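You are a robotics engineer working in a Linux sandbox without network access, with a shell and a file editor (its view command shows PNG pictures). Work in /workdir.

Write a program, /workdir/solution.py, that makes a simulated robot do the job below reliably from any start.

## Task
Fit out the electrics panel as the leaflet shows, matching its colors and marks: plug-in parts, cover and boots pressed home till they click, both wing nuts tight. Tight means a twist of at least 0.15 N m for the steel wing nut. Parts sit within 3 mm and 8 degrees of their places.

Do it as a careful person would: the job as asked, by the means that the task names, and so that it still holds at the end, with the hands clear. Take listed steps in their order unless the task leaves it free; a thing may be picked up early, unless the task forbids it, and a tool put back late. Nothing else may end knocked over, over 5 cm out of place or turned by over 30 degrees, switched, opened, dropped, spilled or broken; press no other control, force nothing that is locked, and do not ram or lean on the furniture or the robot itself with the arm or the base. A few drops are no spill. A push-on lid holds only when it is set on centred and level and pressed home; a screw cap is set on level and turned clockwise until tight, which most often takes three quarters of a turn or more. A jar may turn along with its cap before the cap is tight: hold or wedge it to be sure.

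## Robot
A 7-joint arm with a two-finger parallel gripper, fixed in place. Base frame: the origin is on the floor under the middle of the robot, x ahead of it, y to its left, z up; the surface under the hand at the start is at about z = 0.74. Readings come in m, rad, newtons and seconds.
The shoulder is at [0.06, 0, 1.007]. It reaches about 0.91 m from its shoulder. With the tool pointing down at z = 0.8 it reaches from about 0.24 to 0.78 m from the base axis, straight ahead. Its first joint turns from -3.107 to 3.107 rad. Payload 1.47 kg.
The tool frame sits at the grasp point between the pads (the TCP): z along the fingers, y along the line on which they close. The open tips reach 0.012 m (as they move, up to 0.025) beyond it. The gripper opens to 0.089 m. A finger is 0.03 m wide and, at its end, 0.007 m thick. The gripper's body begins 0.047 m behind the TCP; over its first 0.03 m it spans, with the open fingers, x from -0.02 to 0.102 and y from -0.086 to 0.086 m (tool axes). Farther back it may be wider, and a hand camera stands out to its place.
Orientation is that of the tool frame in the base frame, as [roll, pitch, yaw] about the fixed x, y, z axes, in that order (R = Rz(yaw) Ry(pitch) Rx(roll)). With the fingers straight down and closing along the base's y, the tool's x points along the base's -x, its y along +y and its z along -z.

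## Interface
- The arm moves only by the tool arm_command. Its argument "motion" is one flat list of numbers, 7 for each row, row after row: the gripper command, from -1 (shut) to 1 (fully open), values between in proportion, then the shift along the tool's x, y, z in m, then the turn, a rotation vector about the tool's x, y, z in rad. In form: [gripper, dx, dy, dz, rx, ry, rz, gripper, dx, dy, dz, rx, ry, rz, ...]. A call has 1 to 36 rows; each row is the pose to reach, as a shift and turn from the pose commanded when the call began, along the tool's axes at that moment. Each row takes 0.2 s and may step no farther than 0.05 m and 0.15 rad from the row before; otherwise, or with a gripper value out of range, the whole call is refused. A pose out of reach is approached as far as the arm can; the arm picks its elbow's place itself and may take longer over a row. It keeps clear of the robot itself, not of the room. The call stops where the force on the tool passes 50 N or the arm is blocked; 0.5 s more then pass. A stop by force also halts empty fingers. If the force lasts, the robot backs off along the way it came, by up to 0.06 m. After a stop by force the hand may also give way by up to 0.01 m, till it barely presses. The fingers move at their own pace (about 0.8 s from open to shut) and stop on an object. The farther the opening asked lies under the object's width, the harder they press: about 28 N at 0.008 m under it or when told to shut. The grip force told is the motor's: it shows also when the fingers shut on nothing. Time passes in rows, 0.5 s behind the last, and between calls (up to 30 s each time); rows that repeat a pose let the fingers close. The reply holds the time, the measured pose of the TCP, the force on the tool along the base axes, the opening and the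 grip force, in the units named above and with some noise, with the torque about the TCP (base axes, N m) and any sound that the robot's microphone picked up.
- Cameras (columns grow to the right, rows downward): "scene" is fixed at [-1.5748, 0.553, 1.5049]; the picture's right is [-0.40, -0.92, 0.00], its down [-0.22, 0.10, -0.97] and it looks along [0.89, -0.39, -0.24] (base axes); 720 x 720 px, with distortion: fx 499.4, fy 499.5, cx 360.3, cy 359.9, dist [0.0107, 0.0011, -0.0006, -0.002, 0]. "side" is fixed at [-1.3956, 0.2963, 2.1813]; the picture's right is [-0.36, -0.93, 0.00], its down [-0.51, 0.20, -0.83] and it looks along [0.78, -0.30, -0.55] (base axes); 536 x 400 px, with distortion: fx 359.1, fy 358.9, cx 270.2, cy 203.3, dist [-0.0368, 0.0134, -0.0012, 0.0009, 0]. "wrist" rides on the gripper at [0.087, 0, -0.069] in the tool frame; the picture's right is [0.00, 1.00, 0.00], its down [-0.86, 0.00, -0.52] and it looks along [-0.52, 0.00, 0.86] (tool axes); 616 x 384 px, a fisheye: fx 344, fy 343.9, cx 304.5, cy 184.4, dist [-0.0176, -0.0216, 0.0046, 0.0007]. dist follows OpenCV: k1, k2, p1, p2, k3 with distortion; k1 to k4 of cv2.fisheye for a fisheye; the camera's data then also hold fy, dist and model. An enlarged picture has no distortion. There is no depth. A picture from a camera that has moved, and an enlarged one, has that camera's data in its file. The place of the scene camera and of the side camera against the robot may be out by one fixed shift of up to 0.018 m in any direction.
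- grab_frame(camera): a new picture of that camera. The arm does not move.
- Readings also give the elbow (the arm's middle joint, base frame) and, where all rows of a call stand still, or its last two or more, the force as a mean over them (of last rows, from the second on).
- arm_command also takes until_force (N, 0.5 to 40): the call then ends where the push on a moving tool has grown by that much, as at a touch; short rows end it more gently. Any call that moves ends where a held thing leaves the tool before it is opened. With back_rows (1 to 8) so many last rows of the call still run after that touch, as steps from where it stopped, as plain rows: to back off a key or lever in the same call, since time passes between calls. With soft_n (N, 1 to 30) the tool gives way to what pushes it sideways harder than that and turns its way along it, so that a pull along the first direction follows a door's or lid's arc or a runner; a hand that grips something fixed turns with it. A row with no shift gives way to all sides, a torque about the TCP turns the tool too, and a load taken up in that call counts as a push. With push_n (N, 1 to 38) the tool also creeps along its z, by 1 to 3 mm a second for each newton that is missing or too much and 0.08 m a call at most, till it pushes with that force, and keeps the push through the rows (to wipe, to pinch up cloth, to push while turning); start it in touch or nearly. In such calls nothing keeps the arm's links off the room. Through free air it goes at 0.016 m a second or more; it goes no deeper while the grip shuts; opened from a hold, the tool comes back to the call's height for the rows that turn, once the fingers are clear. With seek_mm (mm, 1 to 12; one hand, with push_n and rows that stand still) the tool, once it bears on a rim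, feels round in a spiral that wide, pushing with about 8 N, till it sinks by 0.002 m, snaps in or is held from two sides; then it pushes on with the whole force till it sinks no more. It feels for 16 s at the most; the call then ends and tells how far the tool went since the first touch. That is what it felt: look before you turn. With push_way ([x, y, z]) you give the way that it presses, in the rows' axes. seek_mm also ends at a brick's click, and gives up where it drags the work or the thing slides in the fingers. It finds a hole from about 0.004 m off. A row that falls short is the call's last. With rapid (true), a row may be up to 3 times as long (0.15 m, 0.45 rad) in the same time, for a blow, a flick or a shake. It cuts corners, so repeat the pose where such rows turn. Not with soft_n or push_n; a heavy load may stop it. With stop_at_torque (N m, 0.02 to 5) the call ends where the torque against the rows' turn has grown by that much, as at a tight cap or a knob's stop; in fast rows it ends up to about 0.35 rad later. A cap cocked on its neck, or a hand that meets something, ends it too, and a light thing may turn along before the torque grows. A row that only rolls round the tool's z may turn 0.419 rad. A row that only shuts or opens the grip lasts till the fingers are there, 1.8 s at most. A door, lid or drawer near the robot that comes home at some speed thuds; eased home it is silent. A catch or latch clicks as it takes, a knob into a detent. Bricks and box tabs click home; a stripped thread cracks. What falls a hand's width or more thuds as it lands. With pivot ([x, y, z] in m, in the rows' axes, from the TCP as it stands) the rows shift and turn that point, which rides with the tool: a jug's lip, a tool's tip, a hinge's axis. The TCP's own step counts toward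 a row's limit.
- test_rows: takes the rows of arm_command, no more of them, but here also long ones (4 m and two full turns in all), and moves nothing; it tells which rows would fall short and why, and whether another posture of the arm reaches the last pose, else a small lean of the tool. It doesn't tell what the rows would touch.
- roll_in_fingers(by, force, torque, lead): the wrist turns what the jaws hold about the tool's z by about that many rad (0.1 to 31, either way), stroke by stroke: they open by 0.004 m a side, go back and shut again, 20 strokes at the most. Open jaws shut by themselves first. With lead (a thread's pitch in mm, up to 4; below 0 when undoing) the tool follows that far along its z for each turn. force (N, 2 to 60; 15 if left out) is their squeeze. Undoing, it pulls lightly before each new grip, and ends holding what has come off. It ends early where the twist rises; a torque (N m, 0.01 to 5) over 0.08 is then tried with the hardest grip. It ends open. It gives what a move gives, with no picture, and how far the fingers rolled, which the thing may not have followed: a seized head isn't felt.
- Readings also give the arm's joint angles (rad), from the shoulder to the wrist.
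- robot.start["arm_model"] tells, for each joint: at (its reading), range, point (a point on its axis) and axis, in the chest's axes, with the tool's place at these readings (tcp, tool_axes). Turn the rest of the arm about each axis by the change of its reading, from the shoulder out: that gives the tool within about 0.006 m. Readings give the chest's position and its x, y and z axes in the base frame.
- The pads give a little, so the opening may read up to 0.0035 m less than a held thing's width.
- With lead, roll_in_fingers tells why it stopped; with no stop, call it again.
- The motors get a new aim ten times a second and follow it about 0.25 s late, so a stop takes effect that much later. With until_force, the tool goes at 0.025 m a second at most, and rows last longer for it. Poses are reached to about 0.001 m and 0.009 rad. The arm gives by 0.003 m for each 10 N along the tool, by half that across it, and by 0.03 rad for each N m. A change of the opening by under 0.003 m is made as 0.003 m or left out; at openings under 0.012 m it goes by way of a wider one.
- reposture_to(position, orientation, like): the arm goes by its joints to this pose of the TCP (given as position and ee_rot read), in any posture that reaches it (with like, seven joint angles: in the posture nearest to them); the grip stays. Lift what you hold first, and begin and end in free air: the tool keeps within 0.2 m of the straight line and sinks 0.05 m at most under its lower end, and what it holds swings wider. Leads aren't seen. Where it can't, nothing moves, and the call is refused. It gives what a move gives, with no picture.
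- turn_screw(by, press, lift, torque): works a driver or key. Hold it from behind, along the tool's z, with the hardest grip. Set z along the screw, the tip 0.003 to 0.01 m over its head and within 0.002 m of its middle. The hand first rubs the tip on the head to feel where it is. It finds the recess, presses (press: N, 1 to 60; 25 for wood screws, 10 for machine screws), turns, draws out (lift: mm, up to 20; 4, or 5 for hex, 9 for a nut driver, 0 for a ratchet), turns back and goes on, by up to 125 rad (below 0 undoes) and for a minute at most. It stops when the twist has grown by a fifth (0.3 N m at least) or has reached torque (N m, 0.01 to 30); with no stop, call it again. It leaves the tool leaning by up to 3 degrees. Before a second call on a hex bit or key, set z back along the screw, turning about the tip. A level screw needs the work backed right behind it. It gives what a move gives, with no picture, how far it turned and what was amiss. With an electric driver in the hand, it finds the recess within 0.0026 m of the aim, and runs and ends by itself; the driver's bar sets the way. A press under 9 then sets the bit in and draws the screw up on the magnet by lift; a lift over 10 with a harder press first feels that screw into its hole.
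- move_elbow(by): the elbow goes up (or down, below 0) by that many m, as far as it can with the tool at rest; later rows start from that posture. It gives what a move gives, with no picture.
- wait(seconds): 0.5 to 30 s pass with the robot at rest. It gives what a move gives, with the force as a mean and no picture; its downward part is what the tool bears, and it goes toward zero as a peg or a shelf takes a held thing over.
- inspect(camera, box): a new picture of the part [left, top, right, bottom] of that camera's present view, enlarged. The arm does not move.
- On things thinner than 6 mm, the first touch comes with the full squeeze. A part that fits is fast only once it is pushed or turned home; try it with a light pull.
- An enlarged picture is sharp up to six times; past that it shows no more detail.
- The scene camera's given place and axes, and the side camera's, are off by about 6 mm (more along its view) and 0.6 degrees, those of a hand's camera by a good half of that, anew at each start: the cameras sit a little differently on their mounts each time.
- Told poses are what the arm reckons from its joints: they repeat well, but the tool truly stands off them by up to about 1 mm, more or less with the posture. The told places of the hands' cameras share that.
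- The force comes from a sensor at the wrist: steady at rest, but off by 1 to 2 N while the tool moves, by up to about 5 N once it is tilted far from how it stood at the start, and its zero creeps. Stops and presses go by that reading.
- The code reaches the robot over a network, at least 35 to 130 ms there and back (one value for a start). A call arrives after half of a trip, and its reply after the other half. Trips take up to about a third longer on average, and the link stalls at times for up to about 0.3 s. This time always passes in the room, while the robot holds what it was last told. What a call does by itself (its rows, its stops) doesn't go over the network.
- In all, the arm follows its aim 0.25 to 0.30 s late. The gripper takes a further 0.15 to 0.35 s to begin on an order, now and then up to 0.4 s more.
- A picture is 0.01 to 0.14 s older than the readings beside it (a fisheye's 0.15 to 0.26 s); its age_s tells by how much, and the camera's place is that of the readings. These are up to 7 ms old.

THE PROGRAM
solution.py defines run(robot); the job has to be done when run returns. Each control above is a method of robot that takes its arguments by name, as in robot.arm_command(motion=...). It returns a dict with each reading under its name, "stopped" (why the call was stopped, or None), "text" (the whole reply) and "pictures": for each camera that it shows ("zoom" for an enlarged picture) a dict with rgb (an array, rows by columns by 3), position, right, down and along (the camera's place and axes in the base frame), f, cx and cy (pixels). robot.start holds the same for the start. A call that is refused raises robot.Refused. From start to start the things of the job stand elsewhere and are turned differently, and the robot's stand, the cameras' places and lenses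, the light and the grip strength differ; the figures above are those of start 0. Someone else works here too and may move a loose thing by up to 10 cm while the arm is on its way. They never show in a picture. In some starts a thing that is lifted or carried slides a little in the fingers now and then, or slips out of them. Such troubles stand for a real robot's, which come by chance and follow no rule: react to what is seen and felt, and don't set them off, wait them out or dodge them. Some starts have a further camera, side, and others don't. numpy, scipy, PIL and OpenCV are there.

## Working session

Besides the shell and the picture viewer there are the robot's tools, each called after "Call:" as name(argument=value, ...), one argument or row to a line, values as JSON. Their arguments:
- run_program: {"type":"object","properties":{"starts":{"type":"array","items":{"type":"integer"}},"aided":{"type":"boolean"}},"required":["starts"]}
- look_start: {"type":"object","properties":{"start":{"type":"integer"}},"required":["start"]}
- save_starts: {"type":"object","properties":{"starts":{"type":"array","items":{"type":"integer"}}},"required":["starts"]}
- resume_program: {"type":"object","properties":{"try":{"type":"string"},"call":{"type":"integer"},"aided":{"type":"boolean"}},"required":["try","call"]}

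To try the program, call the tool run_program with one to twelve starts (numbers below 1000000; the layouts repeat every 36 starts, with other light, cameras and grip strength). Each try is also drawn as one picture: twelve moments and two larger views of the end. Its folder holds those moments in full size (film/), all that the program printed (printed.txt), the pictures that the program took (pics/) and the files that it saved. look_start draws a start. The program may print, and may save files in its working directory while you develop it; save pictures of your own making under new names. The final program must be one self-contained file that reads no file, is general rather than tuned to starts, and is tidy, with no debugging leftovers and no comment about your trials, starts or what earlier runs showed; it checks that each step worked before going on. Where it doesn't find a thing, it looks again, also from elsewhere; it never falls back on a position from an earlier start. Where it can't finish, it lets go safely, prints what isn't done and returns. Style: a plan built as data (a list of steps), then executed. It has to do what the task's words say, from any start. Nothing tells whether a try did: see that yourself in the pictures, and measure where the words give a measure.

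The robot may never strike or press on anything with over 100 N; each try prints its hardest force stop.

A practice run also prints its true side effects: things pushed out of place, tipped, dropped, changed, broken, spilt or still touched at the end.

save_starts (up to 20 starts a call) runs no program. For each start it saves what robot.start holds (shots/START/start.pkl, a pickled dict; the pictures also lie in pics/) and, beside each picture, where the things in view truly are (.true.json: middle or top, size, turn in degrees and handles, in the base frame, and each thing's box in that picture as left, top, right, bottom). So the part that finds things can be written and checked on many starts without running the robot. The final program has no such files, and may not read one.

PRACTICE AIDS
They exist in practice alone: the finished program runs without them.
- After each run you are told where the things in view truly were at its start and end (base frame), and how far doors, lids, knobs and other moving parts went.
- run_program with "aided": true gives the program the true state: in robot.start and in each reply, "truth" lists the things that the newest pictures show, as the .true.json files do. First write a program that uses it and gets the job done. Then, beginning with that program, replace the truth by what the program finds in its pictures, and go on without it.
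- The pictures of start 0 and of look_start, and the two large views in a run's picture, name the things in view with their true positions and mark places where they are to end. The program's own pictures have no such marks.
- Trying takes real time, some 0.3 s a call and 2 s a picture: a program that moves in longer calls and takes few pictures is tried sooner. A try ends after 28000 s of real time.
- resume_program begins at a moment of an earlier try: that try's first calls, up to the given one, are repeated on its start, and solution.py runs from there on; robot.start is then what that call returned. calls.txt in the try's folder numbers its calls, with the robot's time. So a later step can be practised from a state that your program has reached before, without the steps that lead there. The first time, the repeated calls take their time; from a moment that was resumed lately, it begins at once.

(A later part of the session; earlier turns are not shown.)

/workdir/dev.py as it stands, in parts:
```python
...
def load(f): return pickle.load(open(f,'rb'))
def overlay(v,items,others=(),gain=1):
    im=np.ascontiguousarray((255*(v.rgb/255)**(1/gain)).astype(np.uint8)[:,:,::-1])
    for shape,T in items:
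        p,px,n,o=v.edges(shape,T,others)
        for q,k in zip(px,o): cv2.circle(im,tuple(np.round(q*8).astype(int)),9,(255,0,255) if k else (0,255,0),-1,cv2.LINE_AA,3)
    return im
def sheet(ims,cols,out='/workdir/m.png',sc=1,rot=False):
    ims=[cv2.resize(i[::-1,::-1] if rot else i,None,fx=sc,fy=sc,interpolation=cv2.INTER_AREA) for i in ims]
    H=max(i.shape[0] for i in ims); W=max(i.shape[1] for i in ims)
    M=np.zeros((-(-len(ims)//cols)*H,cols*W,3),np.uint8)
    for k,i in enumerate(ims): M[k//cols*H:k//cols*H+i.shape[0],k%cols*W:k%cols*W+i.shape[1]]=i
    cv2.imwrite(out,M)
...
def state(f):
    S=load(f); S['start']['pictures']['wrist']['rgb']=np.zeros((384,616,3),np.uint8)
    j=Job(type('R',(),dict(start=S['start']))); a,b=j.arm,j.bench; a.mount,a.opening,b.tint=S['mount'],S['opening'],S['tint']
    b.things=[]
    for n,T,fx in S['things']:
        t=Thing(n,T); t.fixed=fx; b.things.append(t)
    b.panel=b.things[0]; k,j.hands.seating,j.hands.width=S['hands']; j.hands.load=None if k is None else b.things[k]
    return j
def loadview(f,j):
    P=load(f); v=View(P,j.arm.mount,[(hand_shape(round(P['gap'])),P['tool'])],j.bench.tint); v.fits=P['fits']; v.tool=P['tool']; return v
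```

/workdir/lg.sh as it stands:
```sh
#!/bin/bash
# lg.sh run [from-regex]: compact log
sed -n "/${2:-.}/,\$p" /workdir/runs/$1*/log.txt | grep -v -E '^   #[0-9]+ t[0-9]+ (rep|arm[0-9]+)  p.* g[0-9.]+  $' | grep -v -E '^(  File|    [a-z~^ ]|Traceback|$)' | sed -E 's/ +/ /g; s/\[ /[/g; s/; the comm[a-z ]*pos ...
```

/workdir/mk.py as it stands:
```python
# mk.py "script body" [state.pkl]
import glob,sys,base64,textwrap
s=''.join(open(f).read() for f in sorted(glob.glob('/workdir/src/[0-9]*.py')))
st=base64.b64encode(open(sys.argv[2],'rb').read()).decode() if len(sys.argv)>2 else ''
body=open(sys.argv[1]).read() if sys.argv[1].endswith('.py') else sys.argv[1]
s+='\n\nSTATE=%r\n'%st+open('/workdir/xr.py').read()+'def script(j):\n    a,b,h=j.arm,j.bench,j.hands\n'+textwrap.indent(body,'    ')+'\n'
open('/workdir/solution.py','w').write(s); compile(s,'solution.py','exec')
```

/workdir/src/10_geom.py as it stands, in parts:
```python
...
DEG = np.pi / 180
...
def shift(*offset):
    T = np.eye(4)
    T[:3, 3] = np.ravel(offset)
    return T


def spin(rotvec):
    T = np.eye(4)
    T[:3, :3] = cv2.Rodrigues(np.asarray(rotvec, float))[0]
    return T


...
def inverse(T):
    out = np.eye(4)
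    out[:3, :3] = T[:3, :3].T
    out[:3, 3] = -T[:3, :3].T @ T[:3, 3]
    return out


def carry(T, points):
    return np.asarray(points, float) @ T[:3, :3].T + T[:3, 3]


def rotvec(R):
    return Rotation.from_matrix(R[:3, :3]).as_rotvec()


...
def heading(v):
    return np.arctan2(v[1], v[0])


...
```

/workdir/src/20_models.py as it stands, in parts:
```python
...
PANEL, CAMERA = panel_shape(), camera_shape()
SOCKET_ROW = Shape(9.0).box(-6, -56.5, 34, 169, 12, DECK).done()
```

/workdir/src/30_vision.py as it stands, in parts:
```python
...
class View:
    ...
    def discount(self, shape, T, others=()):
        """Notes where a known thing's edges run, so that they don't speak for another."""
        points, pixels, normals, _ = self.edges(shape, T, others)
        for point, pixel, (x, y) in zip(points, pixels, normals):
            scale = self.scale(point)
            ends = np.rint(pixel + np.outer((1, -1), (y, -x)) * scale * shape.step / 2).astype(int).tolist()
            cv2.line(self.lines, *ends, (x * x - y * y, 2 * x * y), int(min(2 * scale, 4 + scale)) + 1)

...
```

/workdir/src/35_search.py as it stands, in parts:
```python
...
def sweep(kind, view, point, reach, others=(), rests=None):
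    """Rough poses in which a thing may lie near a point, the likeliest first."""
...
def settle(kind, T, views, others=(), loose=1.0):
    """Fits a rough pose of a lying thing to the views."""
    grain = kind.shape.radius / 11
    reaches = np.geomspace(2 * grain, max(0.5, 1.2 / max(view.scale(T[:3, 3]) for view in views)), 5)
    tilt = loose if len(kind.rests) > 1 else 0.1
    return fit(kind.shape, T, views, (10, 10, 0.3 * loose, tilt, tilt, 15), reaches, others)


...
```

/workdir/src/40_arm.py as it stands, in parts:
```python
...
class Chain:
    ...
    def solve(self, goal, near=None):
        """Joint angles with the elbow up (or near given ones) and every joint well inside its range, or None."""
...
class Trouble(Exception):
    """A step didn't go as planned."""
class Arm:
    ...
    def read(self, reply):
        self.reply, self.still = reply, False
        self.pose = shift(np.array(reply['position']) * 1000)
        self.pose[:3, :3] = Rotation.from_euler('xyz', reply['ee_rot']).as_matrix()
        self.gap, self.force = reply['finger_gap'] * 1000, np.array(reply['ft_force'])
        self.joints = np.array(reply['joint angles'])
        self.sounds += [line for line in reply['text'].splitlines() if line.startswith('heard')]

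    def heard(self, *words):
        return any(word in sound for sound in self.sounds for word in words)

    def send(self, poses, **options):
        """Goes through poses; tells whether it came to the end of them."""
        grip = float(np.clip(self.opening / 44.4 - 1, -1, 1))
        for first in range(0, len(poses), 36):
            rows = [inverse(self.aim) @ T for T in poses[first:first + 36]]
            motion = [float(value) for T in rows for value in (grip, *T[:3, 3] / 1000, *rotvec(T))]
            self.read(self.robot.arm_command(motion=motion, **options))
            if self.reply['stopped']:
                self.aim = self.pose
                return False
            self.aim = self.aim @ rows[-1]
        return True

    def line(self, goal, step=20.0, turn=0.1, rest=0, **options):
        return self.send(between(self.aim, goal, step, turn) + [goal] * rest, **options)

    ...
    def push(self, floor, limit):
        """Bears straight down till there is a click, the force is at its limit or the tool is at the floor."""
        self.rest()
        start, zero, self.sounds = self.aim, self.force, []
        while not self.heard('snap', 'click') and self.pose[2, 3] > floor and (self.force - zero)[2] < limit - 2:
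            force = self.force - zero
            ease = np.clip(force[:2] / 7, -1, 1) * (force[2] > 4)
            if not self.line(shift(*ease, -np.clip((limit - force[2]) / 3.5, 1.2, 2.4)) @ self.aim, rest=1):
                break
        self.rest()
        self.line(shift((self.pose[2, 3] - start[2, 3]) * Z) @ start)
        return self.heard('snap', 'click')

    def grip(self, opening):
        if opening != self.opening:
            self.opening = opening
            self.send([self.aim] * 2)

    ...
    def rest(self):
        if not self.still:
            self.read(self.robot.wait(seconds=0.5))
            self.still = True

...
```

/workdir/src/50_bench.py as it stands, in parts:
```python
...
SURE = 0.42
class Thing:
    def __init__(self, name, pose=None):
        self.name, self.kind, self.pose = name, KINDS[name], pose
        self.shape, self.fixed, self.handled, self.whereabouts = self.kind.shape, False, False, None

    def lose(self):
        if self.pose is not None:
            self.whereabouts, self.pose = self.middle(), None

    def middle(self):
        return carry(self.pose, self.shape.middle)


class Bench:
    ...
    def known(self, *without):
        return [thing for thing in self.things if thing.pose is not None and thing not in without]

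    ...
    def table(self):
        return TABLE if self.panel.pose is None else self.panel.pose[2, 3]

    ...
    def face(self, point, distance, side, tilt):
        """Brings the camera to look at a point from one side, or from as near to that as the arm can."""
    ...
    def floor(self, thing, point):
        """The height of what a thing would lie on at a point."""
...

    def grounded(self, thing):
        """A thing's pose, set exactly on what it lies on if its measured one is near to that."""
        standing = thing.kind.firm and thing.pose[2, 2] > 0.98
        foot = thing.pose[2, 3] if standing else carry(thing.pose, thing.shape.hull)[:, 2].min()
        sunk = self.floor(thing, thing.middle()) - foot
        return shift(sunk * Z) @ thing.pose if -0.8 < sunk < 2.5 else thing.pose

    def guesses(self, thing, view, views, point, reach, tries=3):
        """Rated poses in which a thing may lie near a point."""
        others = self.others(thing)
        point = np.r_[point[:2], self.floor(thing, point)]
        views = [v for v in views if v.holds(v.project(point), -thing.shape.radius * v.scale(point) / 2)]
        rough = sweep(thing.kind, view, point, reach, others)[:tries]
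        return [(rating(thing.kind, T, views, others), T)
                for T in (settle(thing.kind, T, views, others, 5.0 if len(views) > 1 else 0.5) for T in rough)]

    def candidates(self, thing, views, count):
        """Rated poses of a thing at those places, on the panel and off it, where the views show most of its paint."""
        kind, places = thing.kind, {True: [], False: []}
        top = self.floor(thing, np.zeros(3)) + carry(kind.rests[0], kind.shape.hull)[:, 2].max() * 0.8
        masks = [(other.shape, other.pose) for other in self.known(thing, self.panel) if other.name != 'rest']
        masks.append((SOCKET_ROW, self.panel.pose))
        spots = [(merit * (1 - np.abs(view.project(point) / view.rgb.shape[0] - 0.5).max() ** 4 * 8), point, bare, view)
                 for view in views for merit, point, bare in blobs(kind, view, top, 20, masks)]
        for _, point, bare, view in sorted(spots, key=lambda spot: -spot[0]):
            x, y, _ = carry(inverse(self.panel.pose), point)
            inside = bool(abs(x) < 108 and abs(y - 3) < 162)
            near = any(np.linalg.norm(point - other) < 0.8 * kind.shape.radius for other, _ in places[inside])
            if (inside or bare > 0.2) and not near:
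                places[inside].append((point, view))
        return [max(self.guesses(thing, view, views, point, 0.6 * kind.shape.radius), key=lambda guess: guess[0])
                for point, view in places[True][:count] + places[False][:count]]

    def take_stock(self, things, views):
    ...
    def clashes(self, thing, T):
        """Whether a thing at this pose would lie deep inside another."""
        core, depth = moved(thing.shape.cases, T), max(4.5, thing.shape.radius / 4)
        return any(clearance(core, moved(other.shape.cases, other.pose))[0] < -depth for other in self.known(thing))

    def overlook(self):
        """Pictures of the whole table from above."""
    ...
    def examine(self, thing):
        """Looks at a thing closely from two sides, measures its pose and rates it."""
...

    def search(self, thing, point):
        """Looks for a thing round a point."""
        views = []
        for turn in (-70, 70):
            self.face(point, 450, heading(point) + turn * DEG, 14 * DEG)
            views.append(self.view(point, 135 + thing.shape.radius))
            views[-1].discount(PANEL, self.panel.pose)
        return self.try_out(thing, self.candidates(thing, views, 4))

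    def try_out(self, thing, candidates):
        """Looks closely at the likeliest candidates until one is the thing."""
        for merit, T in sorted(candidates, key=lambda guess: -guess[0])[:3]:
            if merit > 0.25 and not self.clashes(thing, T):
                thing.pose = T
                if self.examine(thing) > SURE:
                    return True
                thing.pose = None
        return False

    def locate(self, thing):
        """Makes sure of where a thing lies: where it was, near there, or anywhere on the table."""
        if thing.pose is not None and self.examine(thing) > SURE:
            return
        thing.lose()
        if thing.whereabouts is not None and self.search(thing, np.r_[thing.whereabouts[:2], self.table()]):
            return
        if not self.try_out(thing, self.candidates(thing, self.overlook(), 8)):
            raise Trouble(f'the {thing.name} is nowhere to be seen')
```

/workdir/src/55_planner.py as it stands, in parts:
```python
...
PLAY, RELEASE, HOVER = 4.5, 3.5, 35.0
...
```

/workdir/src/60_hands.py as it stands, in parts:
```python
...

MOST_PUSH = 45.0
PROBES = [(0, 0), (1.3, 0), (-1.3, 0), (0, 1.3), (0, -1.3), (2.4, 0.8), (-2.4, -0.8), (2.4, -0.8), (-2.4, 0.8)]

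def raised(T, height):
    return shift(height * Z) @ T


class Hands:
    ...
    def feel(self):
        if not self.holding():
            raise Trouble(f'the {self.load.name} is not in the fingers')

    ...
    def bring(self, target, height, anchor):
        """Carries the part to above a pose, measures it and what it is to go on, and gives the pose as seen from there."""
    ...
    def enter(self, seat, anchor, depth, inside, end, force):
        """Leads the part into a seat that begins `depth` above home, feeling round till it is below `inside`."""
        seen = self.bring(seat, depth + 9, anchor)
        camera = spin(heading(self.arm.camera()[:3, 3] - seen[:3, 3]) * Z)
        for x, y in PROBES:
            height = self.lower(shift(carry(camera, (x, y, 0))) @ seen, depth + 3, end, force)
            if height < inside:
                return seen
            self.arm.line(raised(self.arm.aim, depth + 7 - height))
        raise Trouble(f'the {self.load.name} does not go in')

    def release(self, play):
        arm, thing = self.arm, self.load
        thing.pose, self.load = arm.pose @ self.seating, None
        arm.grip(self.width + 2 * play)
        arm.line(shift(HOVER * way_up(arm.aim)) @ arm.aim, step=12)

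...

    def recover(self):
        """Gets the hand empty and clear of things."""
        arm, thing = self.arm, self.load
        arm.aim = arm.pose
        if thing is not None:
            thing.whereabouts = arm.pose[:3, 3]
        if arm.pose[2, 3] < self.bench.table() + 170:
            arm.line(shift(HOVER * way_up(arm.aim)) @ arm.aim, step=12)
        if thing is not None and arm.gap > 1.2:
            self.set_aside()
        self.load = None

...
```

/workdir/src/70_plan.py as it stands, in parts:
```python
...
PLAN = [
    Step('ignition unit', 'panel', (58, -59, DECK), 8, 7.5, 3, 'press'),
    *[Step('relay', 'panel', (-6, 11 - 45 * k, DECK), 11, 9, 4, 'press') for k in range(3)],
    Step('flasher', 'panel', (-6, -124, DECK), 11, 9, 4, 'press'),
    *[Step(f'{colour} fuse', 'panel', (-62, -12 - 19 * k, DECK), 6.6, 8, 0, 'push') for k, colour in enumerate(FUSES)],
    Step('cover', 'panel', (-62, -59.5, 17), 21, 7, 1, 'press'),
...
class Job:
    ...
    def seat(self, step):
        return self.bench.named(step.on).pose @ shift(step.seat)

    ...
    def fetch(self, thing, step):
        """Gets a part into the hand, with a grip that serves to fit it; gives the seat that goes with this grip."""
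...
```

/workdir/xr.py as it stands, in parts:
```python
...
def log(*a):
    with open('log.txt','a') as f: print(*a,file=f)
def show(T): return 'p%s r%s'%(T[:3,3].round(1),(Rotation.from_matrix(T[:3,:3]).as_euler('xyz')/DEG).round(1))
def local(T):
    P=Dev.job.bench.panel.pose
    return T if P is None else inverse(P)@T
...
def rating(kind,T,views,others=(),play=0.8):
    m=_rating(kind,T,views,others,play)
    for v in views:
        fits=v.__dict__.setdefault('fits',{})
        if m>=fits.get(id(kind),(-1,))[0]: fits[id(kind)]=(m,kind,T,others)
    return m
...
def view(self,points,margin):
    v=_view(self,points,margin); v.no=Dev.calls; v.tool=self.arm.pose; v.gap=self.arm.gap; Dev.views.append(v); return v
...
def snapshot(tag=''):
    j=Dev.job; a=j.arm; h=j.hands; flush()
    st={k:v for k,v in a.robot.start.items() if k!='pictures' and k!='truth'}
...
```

```bash
cd /workdir && ./lg.sh 035 | tail -60
```

```text
recover() -> None cpu0.0
examine(wing nut) -> 0.72 p[-3.9 -25.7 57. ] r[92.4 15.9 1.2] TRUE[-0.8 -0.1 0.2] tilt90 cpu0.4
next_move(wing nut) -> move 3.0 w34 -> L70u p[-6. 11. 50.1] r[0. 0. -120.] cpu0.5
 #685 t990 arm6 {'until_force': 6} p[0.5 -52.8 71.4] F[-0.3 0. 0.3] M[-0.02 -0.04 0. ] g42.3 
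take(wing nut) -> None pick L27d R15 cpu0.2
 REFUSED reposture_to it found no way there; nothing moved
bring() -> p[-6.3 11.1 50.1] r[0. -0. -120.] in-hand change p[-0.2 0.1 -0.2] r[-0. 0. 0.] kept 0.52 slid 0.57 TRUE[-0. -0.3 0.4] tilt2 cpu0.9
 #696 t1006 arm4 {'until_force': 3} p[7.4 3. 77.5] F[-0.1 0. 0.9] M[-0.03 -0.05 0.02] g33.9 row 4: FORCE 
lower() -> 0.47 cpu0.0
examine(wing nut) -> 0.55 p[-5.7 11.1 50.1] r[-0.4 -0.7 -119.6] TRUE[-0.1 0.6 1.4] tilt0 cpu0.4
next_move(wing nut) -> move 0.5 w3 -> L0 p[70. 95. 103.] r[0. 0. 0.] cpu0.0
 #710 t1029 arm6 {'until_force': 6} p[-4.9 10.6 84.8] F[-0.2 0.1 2. ] M[-0.03 0.03 0.01] g11.5 
take(wing nut) -> None pick L1 cpu0.2
bring() -> p[69.8 95.1 103. ] r[-0. -0. 150.] in-hand change p[-0. 0.1 -0. ] r[0. 0. 0.] kept 0.34 slid 0.39 TRUE[-0.7 0.8 1.4] tilt1 cpu0.8
hand p[69. 95.5 137.6] r[180. 0. 150.] seating p[-0.8 0.1 34.6] r[-180. 0. 0.]
 #720 t1045 arm7 {'until_force': 4} p[69.4 94.6 142.5] F[-0.2 -0.4 0.4] M[0.02 0.02 0.01] g2.8 row 5: FORCE 
lower() -> 4.93 cpu0.0
touch 4.92875258075071 [0.6 -2.7 0.2] [-0. 0.15 0.14 2.12 -0.03 0.88 -2.46]
=== snapshot 721 touch t 1046 real 76
pre [-0.4 -2.8 2. ]
 #723 t1049 arm4 {'stop_at_torque': 0.2} p[69.2 94.5 142.3] F[-0.6 -3. 1.9] M[0. 0.02 0.03] g2.8 
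stroke 0 True z 107.73 [-0.5 -3. 1.8] [-0.01, 0.03, 0.03] [0.06 0.15 0.07 2.12 -0.02 0.88 -1.47]
 #725 t1051 arm4 {'stop_at_torque': 0.2} p[69.1 94.5 142.2] F[-0.2 -3.1 2.1] M[-0.12 0.11 0.03] g2.8 
stroke 1 True z 107.63 [-0.3 -3. 1.9] [-0.11, 0.08, 0.04] [0.13 0.15 0. 2.12 -0. 0.88 -0.48]
 #727 t1054 arm4 {'stop_at_torque': 0.2} p[69.1 94.7 142. ] F[-0.3 -1.4 2.3] M[-0.02 0.05 0.03] g2.8 
stroke 2 True z 107.43 [-0.3 -1. 2.8] [-0.02, 0.02, 0.0] [0.19 0.15 -0.06 2.12 0.01 0.88 0.51]
 #729 t1057 arm4 {'stop_at_torque': 0.2} p[69.2 94.7 142. ] F[-0.3 -1. 2.9] M[0.04 0.02 0.04] g2.8 
stroke 3 True z 107.43 [-0.4 -0.8 3. ] [0.01, 0.0, 0.03] [0.26 0.15 -0.13 2.12 0.02 0.88 1.5 ]
 #731 t1059 arm4 {'stop_at_torque': 0.2} p[69.4 94.7 141.9] F[-0.4 -0.5 3.1] M[0.01 0.04 0.05] g2.8 
stroke 4 True z 107.32 [-0.4 -0.4 2.9] [-0.01, 0.04, 0.04] [0.33 0.15 -0.2 2.12 0.04 0.88 2.49]
=== snapshot 733 end t 1060 real 96
```

```bash
cd /workdir && cat > e1.py <<'EOF'
def turn(angle,down,n,**o):
    A=a.aim
    return a.send([shift(-down*(i+1)/n*Z)@A@spin(angle*(i+1)/n*Z) for i in range(n)],**o)
def z(): return local(a.pose@h.seating)[2,3]
for s in range(14):
    a.rest(); zz=a.pose[2,3]
    a.grip(42); a.line(raised(a.aim,zz+0.3-a.aim[2,3]))
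    turn(-np.pi,0,9); a.grip(0); a.rest(); log('gripped',a.gap,a.force,a.reply['torque'],'z %.2f'%z())
    slow=z()<104.2
    if slow: snapshot('slow')
    if not slow:
        ok=turn(np.pi,1.3,12,stop_at_torque=0.2); a.rest(); log('stroke',s,ok,'z %.2f'%z(),a.force,a.reply['torque'],a.joints)
    else:
        for k in range(3):
            ok=turn(np.pi/3,0.4,20,stop_at_torque=0.2); log('  now',a.reply['torque'],a.joints[6]); a.rest(); log('stroke',s,k,ok,'z %.2f'%z(),a.force,a.reply['torque'],a.joints)
            if not ok: break
    if not ok: break
snapshot('stopped')
for k in range(12):
    turn(0.04,0,1); a.rest(); log('more',k,a.reply['torque'],a.gap,'%.3f'%a.joints[6],show(local(a.pose)))
    if abs(a.reply['torque'][2])>0.6: break
a.grip(20); a.line(raised(a.aim,35))
b.view(carry(b.panel.pose,(70,95,108)),25)
EOF
python3 mk.py e1.py runs/035_start1/state733.pkl
```

```text
(no output)
```

Call:
resume_program(
  try="035_start1",
  call=733,
  aided=true,
)

```text
start 1: the program ran to its end; ended at 1133 s after 41 calls; force stops 0; side effects: panel nut1 is still touched; picture: runs/036_start1/film.png
truly, at the start (base frame, m): battery pad middle [0.507, 0.358, 0.758], turned -92.0 degrees; small battery middle [0.563, 0.208, 0.786], turned -113.0 degrees; hold-down bar middle [0.504, 0.292, 0.758], turned -92.0 degrees; steel wing nut middle [0.309, 0.287, 0.746], turned 128.0 degrees; red terminal boot middle [0.396, 0.163, 0.747], turned 134.0 degrees; steel wing nut middle [0.299, 0.011, 0.746], turned 117.0 degrees; black terminal boot middle [0.33, 0.398, 0.747], turned -21.0 degrees; beige fuse middle [0.634, -0.175, 0.743], turned 16.0 degrees; red fuse middle [0.481, -0.365, 0.743], turned 152.0 degrees; blue fuse middle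 [0.423, -0.449, 0.743], turned -61.0 degrees; yellow fuse middle [0.29, -0.052, 0.743], turned 4.0 degrees; white fuse middle [0.374, -0.133, 0.749], turned -142.0 degrees; green fuse middle [0.504, -0.165, 0.749], turned -115.0 degrees; relay middle [0.398, -0.276, 0.754], turned 54.0 degrees; relay middle [0.573, -0.24, 0.754], turned -140.0 degrees; relay middle [0.371, -0.514, 0.754], turned 125.0 degrees
truly, at the end (base frame, m): battery pad middle [0.471, 0.063, 0.749], turned -90.0 degrees; small battery middle [0.471, 0.062, 0.798], turned -90.0 degrees; hold-down bar middle [0.471, 0.063, 0.84], turned 90.0 degrees; steel wing nut middle [0.309, 0.287, 0.746], turned 128.0 degrees; red terminal boot middle [0.396, 0.163, 0.747], turned 134.0 degrees; steel wing nut middle [0.54, 0.062, 0.854], turned 44.0 degrees; black terminal boot middle [0.33, 0.398, 0.747], turned -21.0 degrees; beige fuse middle [0.634, -0.175, 0.743], turned 16.0 degrees; red fuse middle [0.481, -0.365, 0.743], turned 152.0 degrees; relay middle [0.464, -0.022, 0.773], turned -90.0 degrees; relay middle [0.464, -0.067, 0.773], turned -90.0 degrees; relay middle [0.464, -0.112, 0.773], turned -90.0 degrees; flasher middle [0.464, -0.157, 0.776], turned -88.0 degrees; ignition unit middle [0.528, -0.092, 0.772], turned -90.0 degrees; fuse cover middle [0.408, -0.092, 0.77], turned -90.0 degrees; leaflet middle [0.784, 0.068, 0.873], turned -85.0 degrees
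sform._rotation.Rotation.from_matrix
ValueError: Non-positive determinant (left-handed or null coordinate frame) in rotation matrix 0: [[ 0.13  0.02 -0.02]
 [ 0.05  0.01 -0.01]
 [-0.02 -0.    0.  ]].
```

```bash
cd /workdir && ./lg.sh 036 | grep -v "arm1[2] {" | tail -70
```

```text
gripped 2.8 [-0.2 0. 0.2] [-0.01, -0.01, 0.02] z 107.93
stroke 0 True z 107.32 [-3.1 -3.2 3.4] [0.01, 0.02, 0.03] [0.37 0.15 -0.25 2.12 0.04 0.88 2.48]
gripped 2.8 [-0.3 0.4 0.2] [0.01, 0.01, 0.03] z 108.02
stroke 1 True z 107.32 [-3.2 -2.9 3.8] [0.0, -0.02, 0.03] [0.34 0.15 -0.22 2.12 0.04 0.88 2.49]
gripped 2.8 [0.9 -0.9 0. ] [0.0, -0.02, 0.03] z 107.42
stroke 2 True z 106.72 [-3.3 -3.3 3.4] [-0.08, 0.1, 0.03] [0.32 0.15 -0.2 2.12 0.03 0.87 2.49]
gripped 2.8 [1.7 -1.8 0. ] [-0.02, -0.04, 0.02] z 106.53
stroke 3 True z 106.12 [-2. -2.7 1.5] [0.04, -0.02, 0.04] [0.3 0.15 -0.18 2.12 0.03 0.87 2.49]
gripped 2.8 [1.3 -1.4 0.2] [-0.01, -0.04, 0.02] z 106.12
stroke 4 True z 105.72 [-3.4 -3.3 3.1] [-0.01, 0.0, 0.03] [0.29 0.15 -0.17 2.12 0.03 0.88 2.5 ]
gripped 2.8 [1. -1. -0.2] [-0.01, -0.04, 0.03] z 105.52
ValueError: Non-positive determinant (left-handed or null coordinate frame) in rotation matrix 0: [[0.13 0.02 -0.02]
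 [0.05 0.01 -0.01]
 [-0.02 -0. 0. ]].
=== snapshot 774 end t 1133 real 68
```

```bash
cd /workdir && python3 - <<'EOF'
s=open('src/40_arm.py').read()
old=s[s.index("        for first in range(0, len(poses), 36):"):s.index("    def line(self")]
new='''        for chunk in (poses[first:first + 36] for first in range(0, len(poses), 36)):
            rows = [inverse(self.aim) @ T for T in chunk]
            motion = [float(value) for T in rows for value in (grip, *T[:3, 3] / 1000, *rotvec(T))]
            self.read(self.robot.arm_command(motion=motion, **options))
            self.aim = self.pose if self.reply['stopped'] else chunk[-1]
            if self.reply['stopped']:
                return False
        return True

'''
open('src/40_arm.py','w').write(s.replace(old,new))
s=open('e1.py').read()
open('e1.py','w').write(s.replace("for s in range(14):","for s in range(14):"))
EOF
python3 mk.py e1.py runs/035_start1/state733.pkl
```

```text
(no output)
```

Call:
resume_program(
  try="035_start1",
  call=733,
  aided=true,
)

```text
start 1: the program ran to its end; ended at 1333 s after 147 calls; force stops 0; side effects: none; picture: runs/037_start1/film.png
truly, at the start (base frame, m): battery pad middle [0.507, 0.358, 0.758], turned -92.0 degrees; small battery middle [0.563, 0.208, 0.786], turned -113.0 degrees; hold-down bar middle [0.504, 0.292, 0.758], turned -92.0 degrees; steel wing nut middle [0.309, 0.287, 0.746], turned 128.0 degrees; red terminal boot middle [0.396, 0.163, 0.747], turned 134.0 degrees; steel wing nut middle [0.299, 0.011, 0.746], turned 117.0 degrees; black terminal boot middle [0.33, 0.398, 0.747], turned -21.0 degrees; beige fuse middle [0.634, -0.175, 0.743], turned 16.0 degrees; red fuse middle [0.481, -0.365, 0.743],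 turned 152.0 degrees; blue fuse middle [0.423, -0.449, 0.743], turned -61.0 degrees; yellow fuse middle [0.29, -0.052, 0.743], turned 4.0 degrees; white fuse middle [0.374, -0.133, 0.749], turned -142.0 degrees; green fuse middle [0.504, -0.165, 0.749], turned -115.0 degrees; relay middle [0.398, -0.276, 0.754], turned 54.0 degrees; relay middle [0.573, -0.24, 0.754], turned -140.0 degrees; relay middle [0.371, -0.514, 0.754], turned 125.0 degrees
truly, at the end (base frame, m): battery pad middle [0.47, 0.063, 0.749], turned -90.0 degrees; small battery middle [0.469, 0.063, 0.798], turned -90.0 degrees; hold-down bar middle [0.472, 0.064, 0.852], turned 89.0 degrees; steel wing nut middle [0.309, 0.287, 0.746], turned 128.0 degrees; red terminal boot middle [0.396, 0.163, 0.747], turned 134.0 degrees; steel wing nut middle [0.54, 0.062, 0.849], turned -164.0 degrees; black terminal boot middle [0.33, 0.398, 0.747], turned -21.0 degrees; beige fuse middle [0.634, -0.175, 0.743], turned 16.0 degrees; white fuse middle [0.374, -0.133, 0.749], turned -142.0 degrees; green fuse middle [0.409, -0.045, 0.769], turned -90.0 degrees; relay middle [0.464, -0.022, 0.773], turned -90.0 degrees; relay middle [0.464, -0.067, 0.773], turned -90.0 degrees; relay middle [0.464, -0.112, 0.773], turned -90.0 degrees; flasher middle [0.464, -0.157, 0.776], turned -88.0 degrees; ignition unit middle [0.528, -0.092, 0.772], turned -90.0 degrees; fuse cover middle [0.408, -0.092, 0.77], turned -90.0 degrees
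```

```bash
cd /workdir && ./lg.sh 037 | grep -v "arm1[2] {" | tail -70
```

```text
stroke 8 True z 104.42 [-2. -2.9 1.2] [0.03, -0.01, 0.04] [0.27 0.15 -0.15 2.12 0.03 0.87 2.5 ]
gripped 2.8 [1.2 -1.1 0.1] [-0.03, -0.04, 0.01] z 104.02
=== snapshot 802 slow t 1184 real 120
 #803 t1188 arm20 {'stop_at_torque': 0.2} p[70.1 94.7 138.6] F[0.2 -2.4 0. ] M[-0.03 0.03 0.04] g2.8 
 now [-0.03, 0.03, 0.04] 0.428
stroke 9 0 True z 104.02 [0.3 -2.4 0. ] [-0.06, 0.02, 0.04] [0.12 0.16 0.01 2.12 -0.01 0.87 0.43]
 #805 t1194 arm20 {'stop_at_torque': 0.2} p[69.3 93.9 138.6] F[0.7 -3.4 0.2] M[0.01 0. 0.03] g2.8 
 now [0.01, 0.0, 0.03] 1.461
stroke 9 1 True z 104.02 [0.9 -3.7 -0.1] [0.05, 0.01, 0.03] [0.19 0.15 -0.07 2.12 0.01 0.86 1.46]
 #807 t1200 arm20 {'stop_at_torque': 0.2} p[68.7 94. 138.3] F[-2.4 -2.9 1. ] M[0. -0.07 0.04] g2.8 
 now [0.0, -0.07, 0.04] 2.489
stroke 9 2 True z 103.73 [-2.4 -2.9 1. ] [-0.01, -0.07, 0.03] [0.27 0.15 -0.14 2.12 0.03 0.87 2.49]
gripped 2.8 [0.7 -0.5 0.2] [-0.04, -0.01, 0.03] z 103.73
=== snapshot 813 slow t 1209 real 147
 #814 t1214 arm20 {'stop_at_torque': 0.2} p[69.6 94.8 138.1] F[0.8 -2.5 0. ] M[0.01 0.03 0.03] g2.8 
 now [0.01, 0.03, 0.03] 0.426
stroke 10 0 True z 103.53 [0.4 -2.5 0.2] [-0.03, 0.02, 0.04] [0.11 0.16 0.02 2.12 -0.01 0.87 0.43]
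 #816 t1220 arm20 {'stop_at_torque': 0.2} p[69.2 94.6 137.9] F[0.4 -3.1 0.3] M[0. -0.03 0.04] g2.8 
 now [0.0, -0.03, 0.04] 1.459
stroke 10 1 True z 103.22 [0.5 -3.2 0.1] [0.01, -0.01, 0.03] [0.19 0.15 -0.06 2.12 0.01 0.86 1.46]
 #818 t1226 arm20 {'stop_at_torque': 0.2} p[68.9 94.7 137.7] F[-2.1 -3.4 1.1] M[0.02 -0.04 0.04] g2.8 
 now [0.02, -0.04, 0.04] 2.494
stroke 10 2 True z 103.12 [-2.1 -3.3 1.1] [0.01, -0.04, 0.03] [0.26 0.16 -0.14 2.12 0.02 0.87 2.49]
gripped 2.8 [0.9 -0.9 0. ] [-0.05, -0.03, 0.0] z 103.32
=== snapshot 824 slow t 1235 real 185
 #825 t1240 arm20 {'stop_at_torque': 0.2} p[69.8 94.7 137.5] F[0.5 -2.3 0. ] M[-0.03 -0.02 0.04] g2.8 
 now [-0.03, -0.02, 0.04] 0.426
stroke 11 0 True z 102.92 [0.5 -2.4 0.3] [-0.03, 0.01, 0.04] [0.11 0.16 0.02 2.12 -0.01 0.86 0.43]
 #827 t1246 arm20 {'stop_at_torque': 0.2} p[69.5 93.9 137.4] F[0.7 -2.8 0.3] M[-0.01 0.01 0.04] g2.8 
 now [-0.01, 0.01, 0.04] 1.461
stroke 11 1 True z 102.82 [0.8 -2.9 0.3] [0.02, 0.02, 0.04] [0.18 0.16 -0.06 2.12 0.01 0.86 1.46]
 #829 t1252 arm20 {'stop_at_torque': 0.2} p[68.7 94. 137.3] F[-2.9 -3.5 3.1] M[0.01 -0.04 0.03] g2.8 
 now [0.01, -0.04, 0.03] 2.491
stroke 11 2 True z 102.72 [-2.9 -3.5 2.9] [0.01, -0.04, 0.03] [0.26 0.16 -0.14 2.13 0.03 0.86 2.49]
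gripped 2.8 [0. 0. 0.1] [-0.03, -0.03, 0.04] z 102.83
=== snapshot 835 slow t 1261 real 221
 #836 t1266 arm20 {'stop_at_torque': 0.2} p[69.8 94.8 137.2] F[0.5 -2.6 0. ] M[-0.03 0.01 0.04] g2.8 
 now [-0.03, 0.01, 0.04] 0.429
stroke 12 0 True z 102.63 [0.3 -2.6 0. ] [-0.04, 0.03, 0.05] [0.11 0.16 0.02 2.12 -0.01 0.87 0.43]
 #838 t1272 arm20 {'stop_at_torque': 0.2} p[69.5 94.5 137. ] F[0.6 -2.7 0.2] M[0. 0.01 0.05] g2.8 
 now [0.0, 0.01, 0.05] 1.456
stroke 12 1 True z 102.42 [0.3 -2.7 0. ] [0.0, -0.03, 0.05] [0.18 0.16 -0.06 2.12 0.01 0.86 1.46]
 #840 t1278 arm20 {'stop_at_torque': 0.2} p[69.2 94.5 136.9] F[-2.9 -3.5 3.1] M[-0.02 -0.01 0.05] g2.8 
 now [-0.02, -0.01, 0.05] 2.494
stroke 12 2 True z 102.33 [-3.1 -3.5 2.9] [-0.01, -0.05, 0.04] [0.26 0.16 -0.14 2.12 0.03 0.86 2.5 ]
gripped 2.8 [0. -0.5 0.1] [0.02, -0.04, 0.04] z 102.53
=== snapshot 846 slow t 1287 real 259
 #847 t1292 arm20 {'stop_at_torque': 0.2} p[70.1 94.9 137. ] F[0.8 -2.4 0. ] M[-0.04 0. 0.04] g2.8 
 now [-0.04, 0.0, 0.04] 0.424
stroke 13 0 True z 102.42 [0.8 -2.3 0.1] [-0.06, 0.01, 0.04] [0.1 0.16 0.03 2.12 -0.01 0.86 0.42]
 #849 t1298 arm20 {'stop_at_torque': 0.2} p[69.3 94.1 136.8] F[0.6 -2.3 0.1] M[-0.02 -0.02 0.04] g2.8 
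 now [-0.02, -0.02, 0.04] 1.461
stroke 13 1 True z 102.22 [0.5 -2.4 0.1] [-0.01, -0.03, 0.04] [0.18 0.16 -0.05 2.12 0.01 0.86 1.46]
 #851 t1303 arm20 {'stop_at_torque': 0.2} p[68.5 94.2 136.6] F[-2.8 -3.6 3.2] M[0.01 -0.01 0.04] g2.8 
 now [0.01, -0.01, 0.04] 2.489
stroke 13 2 True z 102.03 [-2.8 -3.6 3.1] [0.01, -0.04, 0.04] [0.26 0.15 -0.13 2.13 0.03 0.86 2.49]
=== snapshot 852 stopped t 1304 real 295
more 0 [-0.02, -0.02, 0.04] 2.8 2.529 p[68.4 94.3 136.6] r[-180. -0. -138.6]
more 1 [-0.01, -0.03, 0.03] 2.8 2.576 p[68.4 94.3 136.6] r[-180. -0. -141.3]
more 2 [-0.02, -0.05, 0.03] 2.8 2.613 p[68.4 94.4 136.6] r[-180. -0. -143.4]
more 3 [-0.02, -0.09, 0.03] 2.8 2.655 p[68.4 94.4 136.6] r[-180. -0. -145.8]
more 4 [-0.04, -0.02, 0.04] 2.8 2.693 p[68.3 94.5 136.6] r[-179.8 -0. -147.9]
more 5 [0.0, -0.06, 0.03] 2.8 2.730 p[68.3 94.5 136.6] r[-179.8 -0. -150.1]
more 6 [-0.04, -0.09, 0.04] 2.8 2.777 p[68.3 94.6 136.6] r[-179.7 -0. -152.7]
more 7 [-0.06, -0.09, 0.02] 2.8 2.815 p[68.2 94.6 136.6] r[-179.8 0.1 -154.8]
more 8 [-0.04, -0.04, 0.03] 2.8 2.847 p[68.2 94.6 136.5] r[-179.9 0.1 -157. ]
more 9 [-0.06, -0.08, 0.03] 2.8 2.896 p[68.2 94.6 136.5] r[-179.8 0.1 -159.6]
more 10 [-0.03, -0.12, 0.04] 2.8 2.930 p[68.1 94.7 136.5] r[-179.7 0.1 -161.6]
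more 11 [-0.09, -0.05, 0.03] 2.8 2.965 p[68.1 94.6 136.5] r[179.9 0.3 -164. ]
=== snapshot 880 end t 1333 real 351
```

```bash
cd /workdir && python3 - <<'EOF'
s=open('src/50_bench.py').read()
def rep(a,b):
    global s
    assert s.count(a)==1,a
    s=s.replace(a,b)
rep('''        self.shape, self.fixed, self.handled, self.whereabouts = self.kind.shape, False, False, None

    def lose(self):
        if self.pose is not None:
            self.whereabouts, self.pose = self.middle(), None
''','''        self.shape, self.fixed, self.handled = self.kind.shape, False, False
        self.last, self.haunts = None, []

    def lose(self):
        if self.pose is not None:
            self.last, self.haunts, self.pose = self.pose, [self.middle()], None
''')
rep('''    def grounded(self, thing):''','''    def landing(self, thing, eye, point):
        """Where the line of sight to a point first meets a thing lying on what is there."""
        rise = point[2] - self.floor(thing, np.zeros(3))
        for height in np.arange(105, 0, -3) if thing.handled else ():
            spot = point + (eye - point) * height / (eye - point)[2]
            if self.floor(thing, spot) + rise > spot[2]:
                return spot
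        return point

    def grounded(self, thing):''')
rep('''        masks = [(other.shape, other.pose) for other in self.known(thing, self.panel) if other.name != 'rest']
        masks.append((SOCKET_ROW, self.panel.pose))
''','''        masks = [(other.shape, other.pose) for other in self.known(thing, self.panel) if other.name != 'rest'
                 and (not thing.handled or other.kind.paint == kind.paint or other.shape.radius < 20)]
        masks += [] if thing.handled else [(SOCKET_ROW, self.panel.pose)]
''')
rep('''        return [max(self.guesses(thing, view, views, point, 0.6 * kind.shape.radius), key=lambda guess: guess[0])
                for point, view in places[True][:count] + places[False][:count]]
''','''        return [self.guess(thing, view, views, self.landing(thing, view.eye, point), 0.6 * kind.shape.radius)
                for point, view in places[True][:count] + places[False][:count]]
''')
rep('''    def guesses(self, thing, view, views, point, reach, tries=3):
        """Rated poses in which a thing may lie near a point."""''','''    def guess(self, thing, view, views, point, reach):
        """The likeliest pose in which a thing may lie near a point, with its rating."""''')
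rep('''        rough = sweep(thing.kind, view, point, reach, others)[:tries]
        return [(rating(thing.kind, T, views, others), T)
                for T in (settle(thing.kind, T, views, others, 5.0 if len(views) > 1 else 0.5) for T in rough)]
''','''        rough = sweep(thing.kind, view, point, reach, others)[:3]
        poses = [settle(thing.kind, T, views, others, 5.0 if len(views) > 1 else 0.5) for T in rough]
        return max(((rating(thing.kind, T, views, others), T) for T in poses), key=lambda guess: guess[0])
''')
i=s.index("    def search(self")
s=s[:i]+'''    def search(self, thing, point):
        """Looks for a thing round a point."""
        views = []
        for turn in (-70, 70):
            self.face(point, 450, heading(point) + turn * DEG, 14 * DEG)
            views.append(self.view(point, 135 + thing.shape.radius))
            views[-1].discount(PANEL, self.panel.pose)
        nearby = self.guess(thing, views[0], views, point, thing.shape.radius)
        return self.try_out(thing, [nearby] + self.candidates(thing, views, 4))

    def try_out(self, thing, candidates):
        """Looks closely at the likeliest candidates until one is the thing."""
        likely = [guess for guess in candidates if guess[0] > 0.25 and not self.clashes(thing, guess[1])]
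        for _, thing.pose in sorted(likely, key=lambda guess: -guess[0])[:3]:
            if self.examine(thing) > SURE:
                return True
        thing.pose = None
        return False

    def locate(self, thing):
        """Makes sure of where a thing lies: where it was, near there, or anywhere on the table."""
        thing.lose()
        thing.pose = thing.last
        if thing.pose is not None and self.examine(thing) > SURE:
            return
        if any(self.search(thing, np.r_[point[:2], self.floor(thing, point)]) for point in thing.haunts):
            return
        if not self.try_out(thing, self.candidates(thing, self.overlook(), 8)):
            raise Trouble(f'the {thing.name} is nowhere to be seen')
'''
rep('''        if thing.pose is not None and self.examine(thing) > SURE:
            return
        if any(''','''        if thing.pose is not None and self.examine(thing) > SURE:
            return
        thing.pose = None
        if any(''')
open('src/50_bench.py','w').write(s)

s=open('src/40_arm.py').read()
rep('''        start, zero, self.sounds = self.aim, self.force, []
        while not self.heard('snap', 'click') and''','''        start, zero = self.aim, self.force
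        while not self.clicked() and''')
rep('''        return self.heard('snap', 'click')
''','''        return self.clicked()

    def twist(self, angle, descent, step, torque):
        """Rolls the tool along a thread; tells whether it came to the end before the torque grew too much."""
        start, shares = self.aim, np.linspace(0, 1, 2 + int(abs(angle) / step))[1:]
        return self.send([start @ shift(k * descent * Z) @ spin(k * angle * Z) for k in shares], stop_at_torque=torque)
''')
rep('''    def heard(self, *words):
        return any(word in sound for sound in self.sounds for word in words)
''','''    def clicked(self):
        return any(word in sound for sound in self.sounds for word in ('snap', 'click'))
''')
open('src/40_arm.py','w').write(s)

s=open('src/60_hands.py').read()
rep('''            thing.whereabouts = arm.pose[:3, 3]
''','''            thing.haunts.insert(0, arm.pose[:3, 3])
''')
rep('''        seen = self.bring(seat, depth + 9, anchor)
''','''        seen, self.arm.sounds = self.bring(seat, depth + 9, anchor), []
''')
rep('''    def recover(self):''','''    def wound_back(self, seat):
        """The turn of a seat about its axis that leaves the wrist most room to go clockwise."""
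        seats = [seat @ spin(k * 15 * DEG * Z) for k in range(24)]
        postures = [self.arm.chain.solve(T @ inverse(self.seating)) for T in seats]
        return seats[np.argmin([np.inf if q is None else q[6] for q in postures])]

    def start_thread(self, seat):
        """Turns the nut that rests on its rod until a light pull shows that the thread has taken it."""
        arm = self.arm
        start = raised(arm.aim, -1.5)
        for _ in range(3):
            arm.rest()
            zero = arm.force[2]
            arm.line(start)
            if not arm.twist(FIRST_TURN, PITCH * FIRST_TURN, 0.25, 0.2):
                raise Trouble('the wing nut binds on its rod')
            arm.line(raised(arm.aim, 3.2), rest=3)
            self.feel()
            if arm.force[2] - zero < -2:
                arm.line(raised(arm.aim, -1.7))
                return (arm.aim @ self.seating)[2, 3] - seat[2, 3]
            arm.line(raised(arm.aim, 3))
            arm.twist(-FIRST_TURN, 0, 0.3, 0.2)
        raise Trouble('the wing nut does not take its thread')

    def wind(self, axis, angle, step, torque):
        """Turns the nut on by an angle, with a new grip each half turn; tells whether it has come tight."""
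        arm = self.arm
        while angle > 0.1:
            if arm.joints[6] > WRIST_END - 1:
                arm.grip(46)
                arm.line(shift(*(axis - arm.aim[:3, 3])[:2], 0) @ arm.aim)
                if not arm.twist(-np.pi, 0, 0.35, 0.4):
                    raise Trouble('the open fingers have caught on something')
                arm.grip(0)
            self.feel()
            stroke = min(angle, WRIST_END - arm.joints[6])
            if not arm.twist(stroke, PITCH * stroke, step, torque):
                return True
            angle -= stroke
        return False

    def recover(self):''')
rep('''MOST_PUSH = 45.0
''','''MOST_PUSH, PITCH, FIRST_TURN, WRIST_END = 45.0, 1 / (2 * np.pi), 5.0, 2.6
''')
open('src/60_hands.py','w').write(s)
EOF
grep -n "snapshot" runs/037_start1/log.txt | head -3; cat > e1.py <<'EOF'
A=h.load; h.release(RELEASE); A.fixed=True; log('A',show(local(A.pose))); seatingA=h.seating
step=PLAN[16]; B=next(t for t in b.things if t.name=='wing nut' and not t.fixed)
b.locate(B); seat=h.wound_back(j.fetch(B,step))
seen=h.enter(seat,b.panel,8,7,0,8)
ht=h.start_thread(seen); log('height',ht); snapshot('started')
log(h.wind(seen[:3,3],(ht-1.2)/PITCH,0.26,0.2)); snapshot('run')
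log(h.wind(seen[:3,3],14,0.06,0.12)); snapshot('snug')
for k in range(12):
    a.rest(); log('more',k,a.reply['torque'],a.gap,'%.3f'%a.joints[6],show(local(a.pose)))
    if abs(a.reply['torque'][2])>0.4: break
    a.line(a.aim@spin(0.05*Z))
EOF
python3 mk.py e1.py runs/037_start1/state802.pkl
```

```text
69:=== snapshot 802 slow t 1184 real 120
84:=== snapshot 813 slow t 1209 real 147
99:=== snapshot 824 slow t 1235 real 185
```

Call:
resume_program(
  try="037_start1",
  call=802,
  aided=true,
)

```text
start 1: the program ran to its end; ended at 1283 s after 74 calls; force stops 0; side effects: panel nut0 is still touched; picture: runs/038_start1/film.png
truly, at the start (base frame, m): battery pad middle [0.507, 0.358, 0.758], turned -92.0 degrees; small battery middle [0.563, 0.208, 0.786], turned -113.0 degrees; hold-down bar middle [0.504, 0.292, 0.758], turned -92.0 degrees; steel wing nut middle [0.309, 0.287, 0.746], turned 128.0 degrees; red terminal boot middle [0.396, 0.163, 0.747], turned 134.0 degrees; steel wing nut middle [0.299, 0.011, 0.746], turned 117.0 degrees; black terminal boot middle [0.33, 0.398, 0.747], turned -21.0 degrees; beige fuse middle [0.634, -0.175, 0.743], turned 16.0 degrees; red fuse middle [0.481, -0.365, 0.743], turned 152.0 degrees; blue fuse middle [0.423, -0.449, 0.743], turned -61.0 degrees; yellow fuse middle [0.29, -0.052, 0.743], turned 4.0 degrees; white fuse middle [0.374, -0.133, 0.749], turned -142.0 degrees; green fuse middle [0.504, -0.165, 0.749], turned -115.0 degrees; relay middle [0.398, -0.276, 0.754], turned 54.0 degrees; relay middle [0.573, -0.24, 0.754], turned -140.0 degrees; relay middle [0.371, -0.514, 0.754], turned 125.0 degrees
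truly, at the end (base frame, m): battery pad middle [0.471, 0.063, 0.749], turned -90.0 degrees; small battery middle [0.471, 0.062, 0.798], turned -90.0 degrees; hold-down bar middle [0.471, 0.063, 0.84], turned 90.0 degrees; steel wing nut middle [0.402, 0.061, 0.866], turned -15.0 degrees; red terminal boot middle [0.396, 0.163, 0.747], turned 134.0 degrees; steel wing nut middle [0.54, 0.062, 0.852], turned 44.0 degrees; black terminal boot middle [0.33, 0.398, 0.747], turned -21.0 degrees; beige fuse middle [0.634, -0.175, 0.743], turned 16.0 degrees; red fuse middle [0.481, -0.365, 0.743], turned 152.0 degrees; blue fuse middle [0.423, -0.449, 0.743], turned -61.0 degrees; yellow fuse middle [0.29, -0.052, 0.743], turned 4.0 degrees; white fuse middle [0.374, -0.133, 0.749], turned -142.0 degrees; green fuse middle [0.409, -0.045, 0.769], turned -90.0 degrees; relay middle [0.464, -0.022, 0.773], turned -90.0 degrees; relay middle [0.464, -0.067, 0.773], turned -90.0 degrees; relay middle [0.464, -0.112, 0.773], turned -90.0 degrees
1, in script
    seen=h.enter(seat,b.panel,8,7,0,8)
  File "solution.py", line 1531, in enter
    raise Trouble(f'the {self.load.name} does not go in')
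<run_path>.Trouble: the wing nut does not go in
```

```bash
cd /workdir && ./lg.sh 038 | tail -90
```

```text
A p[69.1 94.7 104.2] r[-0. -0.1 43.6]
examine(wing nut) -> 0.63 p[-168.3 314.3 7. ] r[91.1 -1. 128.2] TRUE[-0.6 0.1 -0.6] tilt90 cpu0.5
next_move(wing nut) -> move 2.8 w34 -> L70u p[-6. -79. 50.1] r[0. 0. 180.] cpu0.5
 #816 t1203 arm6 {'until_force': 6} p[-158.9 320.6 29. ] F[0. 0. 0.1] M[-0.01 0. 0.01] g42.8 
take(wing nut) -> None pick L21d cpu0.2
bring() -> p[-5.8 -78.8 50.1] r[0. -0. -179.9] in-hand change p[-0.2 0. -0.2] r[-0. 0. 0.] kept 0.38 slid 0.39 TRUE[0.6 0.2 -0.6] tilt1 cpu1.1
 #826 t1219 arm4 {'until_force': 3} p[-4.8 -101.5 62.7] F[-0.1 -0.2 0.6] M[-0.06 0.01 -0.01] g33.9 row 4: FORCE 
lower() -> 2.21 cpu0.0
examine(wing nut) -> 0.56 p[-4.3 -78.8 50.1] r[-0.1 -0.3 179.3] TRUE[-0.3 -0.5 1.4] tilt0 cpu0.4
next_move(wing nut) -> move 0.5 w3 -> L0 p[-70. 95. 103.] r[0. 0. 180.] cpu0.0
 #841 t1241 arm6 {'until_force': 6} p[-4. -79.4 84.3] F[0. -0.1 2.2] M[0.03 0.02 0. ] g11.5 
take(wing nut) -> None pick L0 cpu0.2
bring() -> p[-69.8 94.9 103. ] r[0. 0. -15.] in-hand change p[-1. 0.1 -0.9] r[0. 9.9 -0. ] kept 0.21 slid 0.45 TRUE[-0.7 0.2 -0.4] tilt0 cpu1.0
 #851 t1255 arm5 {'until_force': 8} p[-75.4 96.7 144.2] F[-0.5 0.1 0.4] M[-0.03 0. 0.01] g2.8 row 4: FORCE 
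lower() -> 8.25 cpu0.0
 #854 t1258 arm5 {'until_force': 8} p[-75.7 96.7 144. ] F[-0.2 0. 0.4] M[0.01 -0.04 0.02] g2.8 row 4: FORCE 
lower() -> 8.05 cpu0.0
 #857 t1262 arm5 {'until_force': 8} p[-73.9 95.8 145. ] F[-0.1 0.2 0.3] M[-0.01 -0.04 0.02] g2.8 row 4: FORCE 
lower() -> 9.05 cpu0.0
 #860 t1265 arm5 {'until_force': 8} p[-74.9 95.8 144.9] F[0. 0. 0.] M[0. 0. 0.01] g2.8 row 4: FORCE 
lower() -> 8.95 cpu0.0
 #863 t1268 arm5 {'until_force': 8} p[-73.8 98.3 144.9] F[-0.2 0. 0.1] M[-0.01 -0.01 0.02] g2.8 row 4: FORCE 
lower() -> 8.95 cpu0.0
 #866 t1272 arm5 {'until_force': 8} p[-77.1 95.7 144.1] F[0. 0. 0.2] M[-0.01 -0.01 0.02] g2.8 row 5: FORCE 
lower() -> 8.15 cpu0.0
 #869 t1275 arm5 {'until_force': 8} p[-72.5 96.9 145. ] F[-0.6 0.1 1.1] M[0.01 0.01 0.02] g2.8 row 4: FORCE 
lower() -> 9.05 cpu0.0
 #872 t1278 arm5 {'until_force': 8} p[-76.7 97.4 143.9] F[0. -0.1 0.4] M[0.02 0. 0.02] g2.8 row 5: FORCE 
lower() -> 7.95 cpu0.0
 #875 t1282 arm5 {'until_force': 8} p[-73.1 95.3 145.2] F[-0.6 0.1 0.6] M[0.01 -0.03 0.02] g2.8 row 4: FORCE 
lower() -> 9.25 cpu0.0
<run_path>.Trouble: the wing nut does not go in
=== snapshot 876 end t 1282 real 123
```

```bash
cd /workdir && ls runs/038_start1/v*.jpg && cat > t25.py <<'EOF'
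from dev import *
ims=[]
for run,st,vn in (('038_start1','state843','v0848'),('035_start1','state712','v0717'),('032_start1','state669','v0674')):
    import os
    if not os.path.exists(f'runs/{run}/{st}.pkl'): print(sorted(glob.glob(f'runs/{run}/state*'))); continue
    j=state(f'runs/{run}/{st}.pkl'); v=loadview(f'runs/{run}/{vn}.pkl',j); h=j.hands
    T=v.tool@h.seating
    ims+=[overlay(v,[],gain=1.3),overlay(v,[(h.load.shape,T)],gain=1.3)]
sheet(ims,2,rot=True,sc=0.8)
EOF
python3 t25.py; ls runs/035_start1/v*.jpg
```

```text
runs/038_start1/v0807.jpg
runs/038_start1/v0810.jpg
runs/038_start1/v0814.jpg
runs/038_start1/v0823.jpg
runs/038_start1/v0824.jpg
runs/038_start1/v0832.jpg
runs/038_start1/v0835.jpg
runs/038_start1/v0839.jpg
runs/038_start1/v0848.jpg
runs/038_start1/v0849.jpg
runs/035_start1/v0676.jpg
runs/035_start1/v0679.jpg
runs/035_start1/v0683.jpg
runs/035_start1/v0693.jpg
runs/035_start1/v0694.jpg
runs/035_start1/v0701.jpg
runs/035_start1/v0704.jpg
runs/035_start1/v0708.jpg
runs/035_start1/v0717.jpg
runs/035_start1/v0718.jpg
runs/035_start1/v0733.jpg
```

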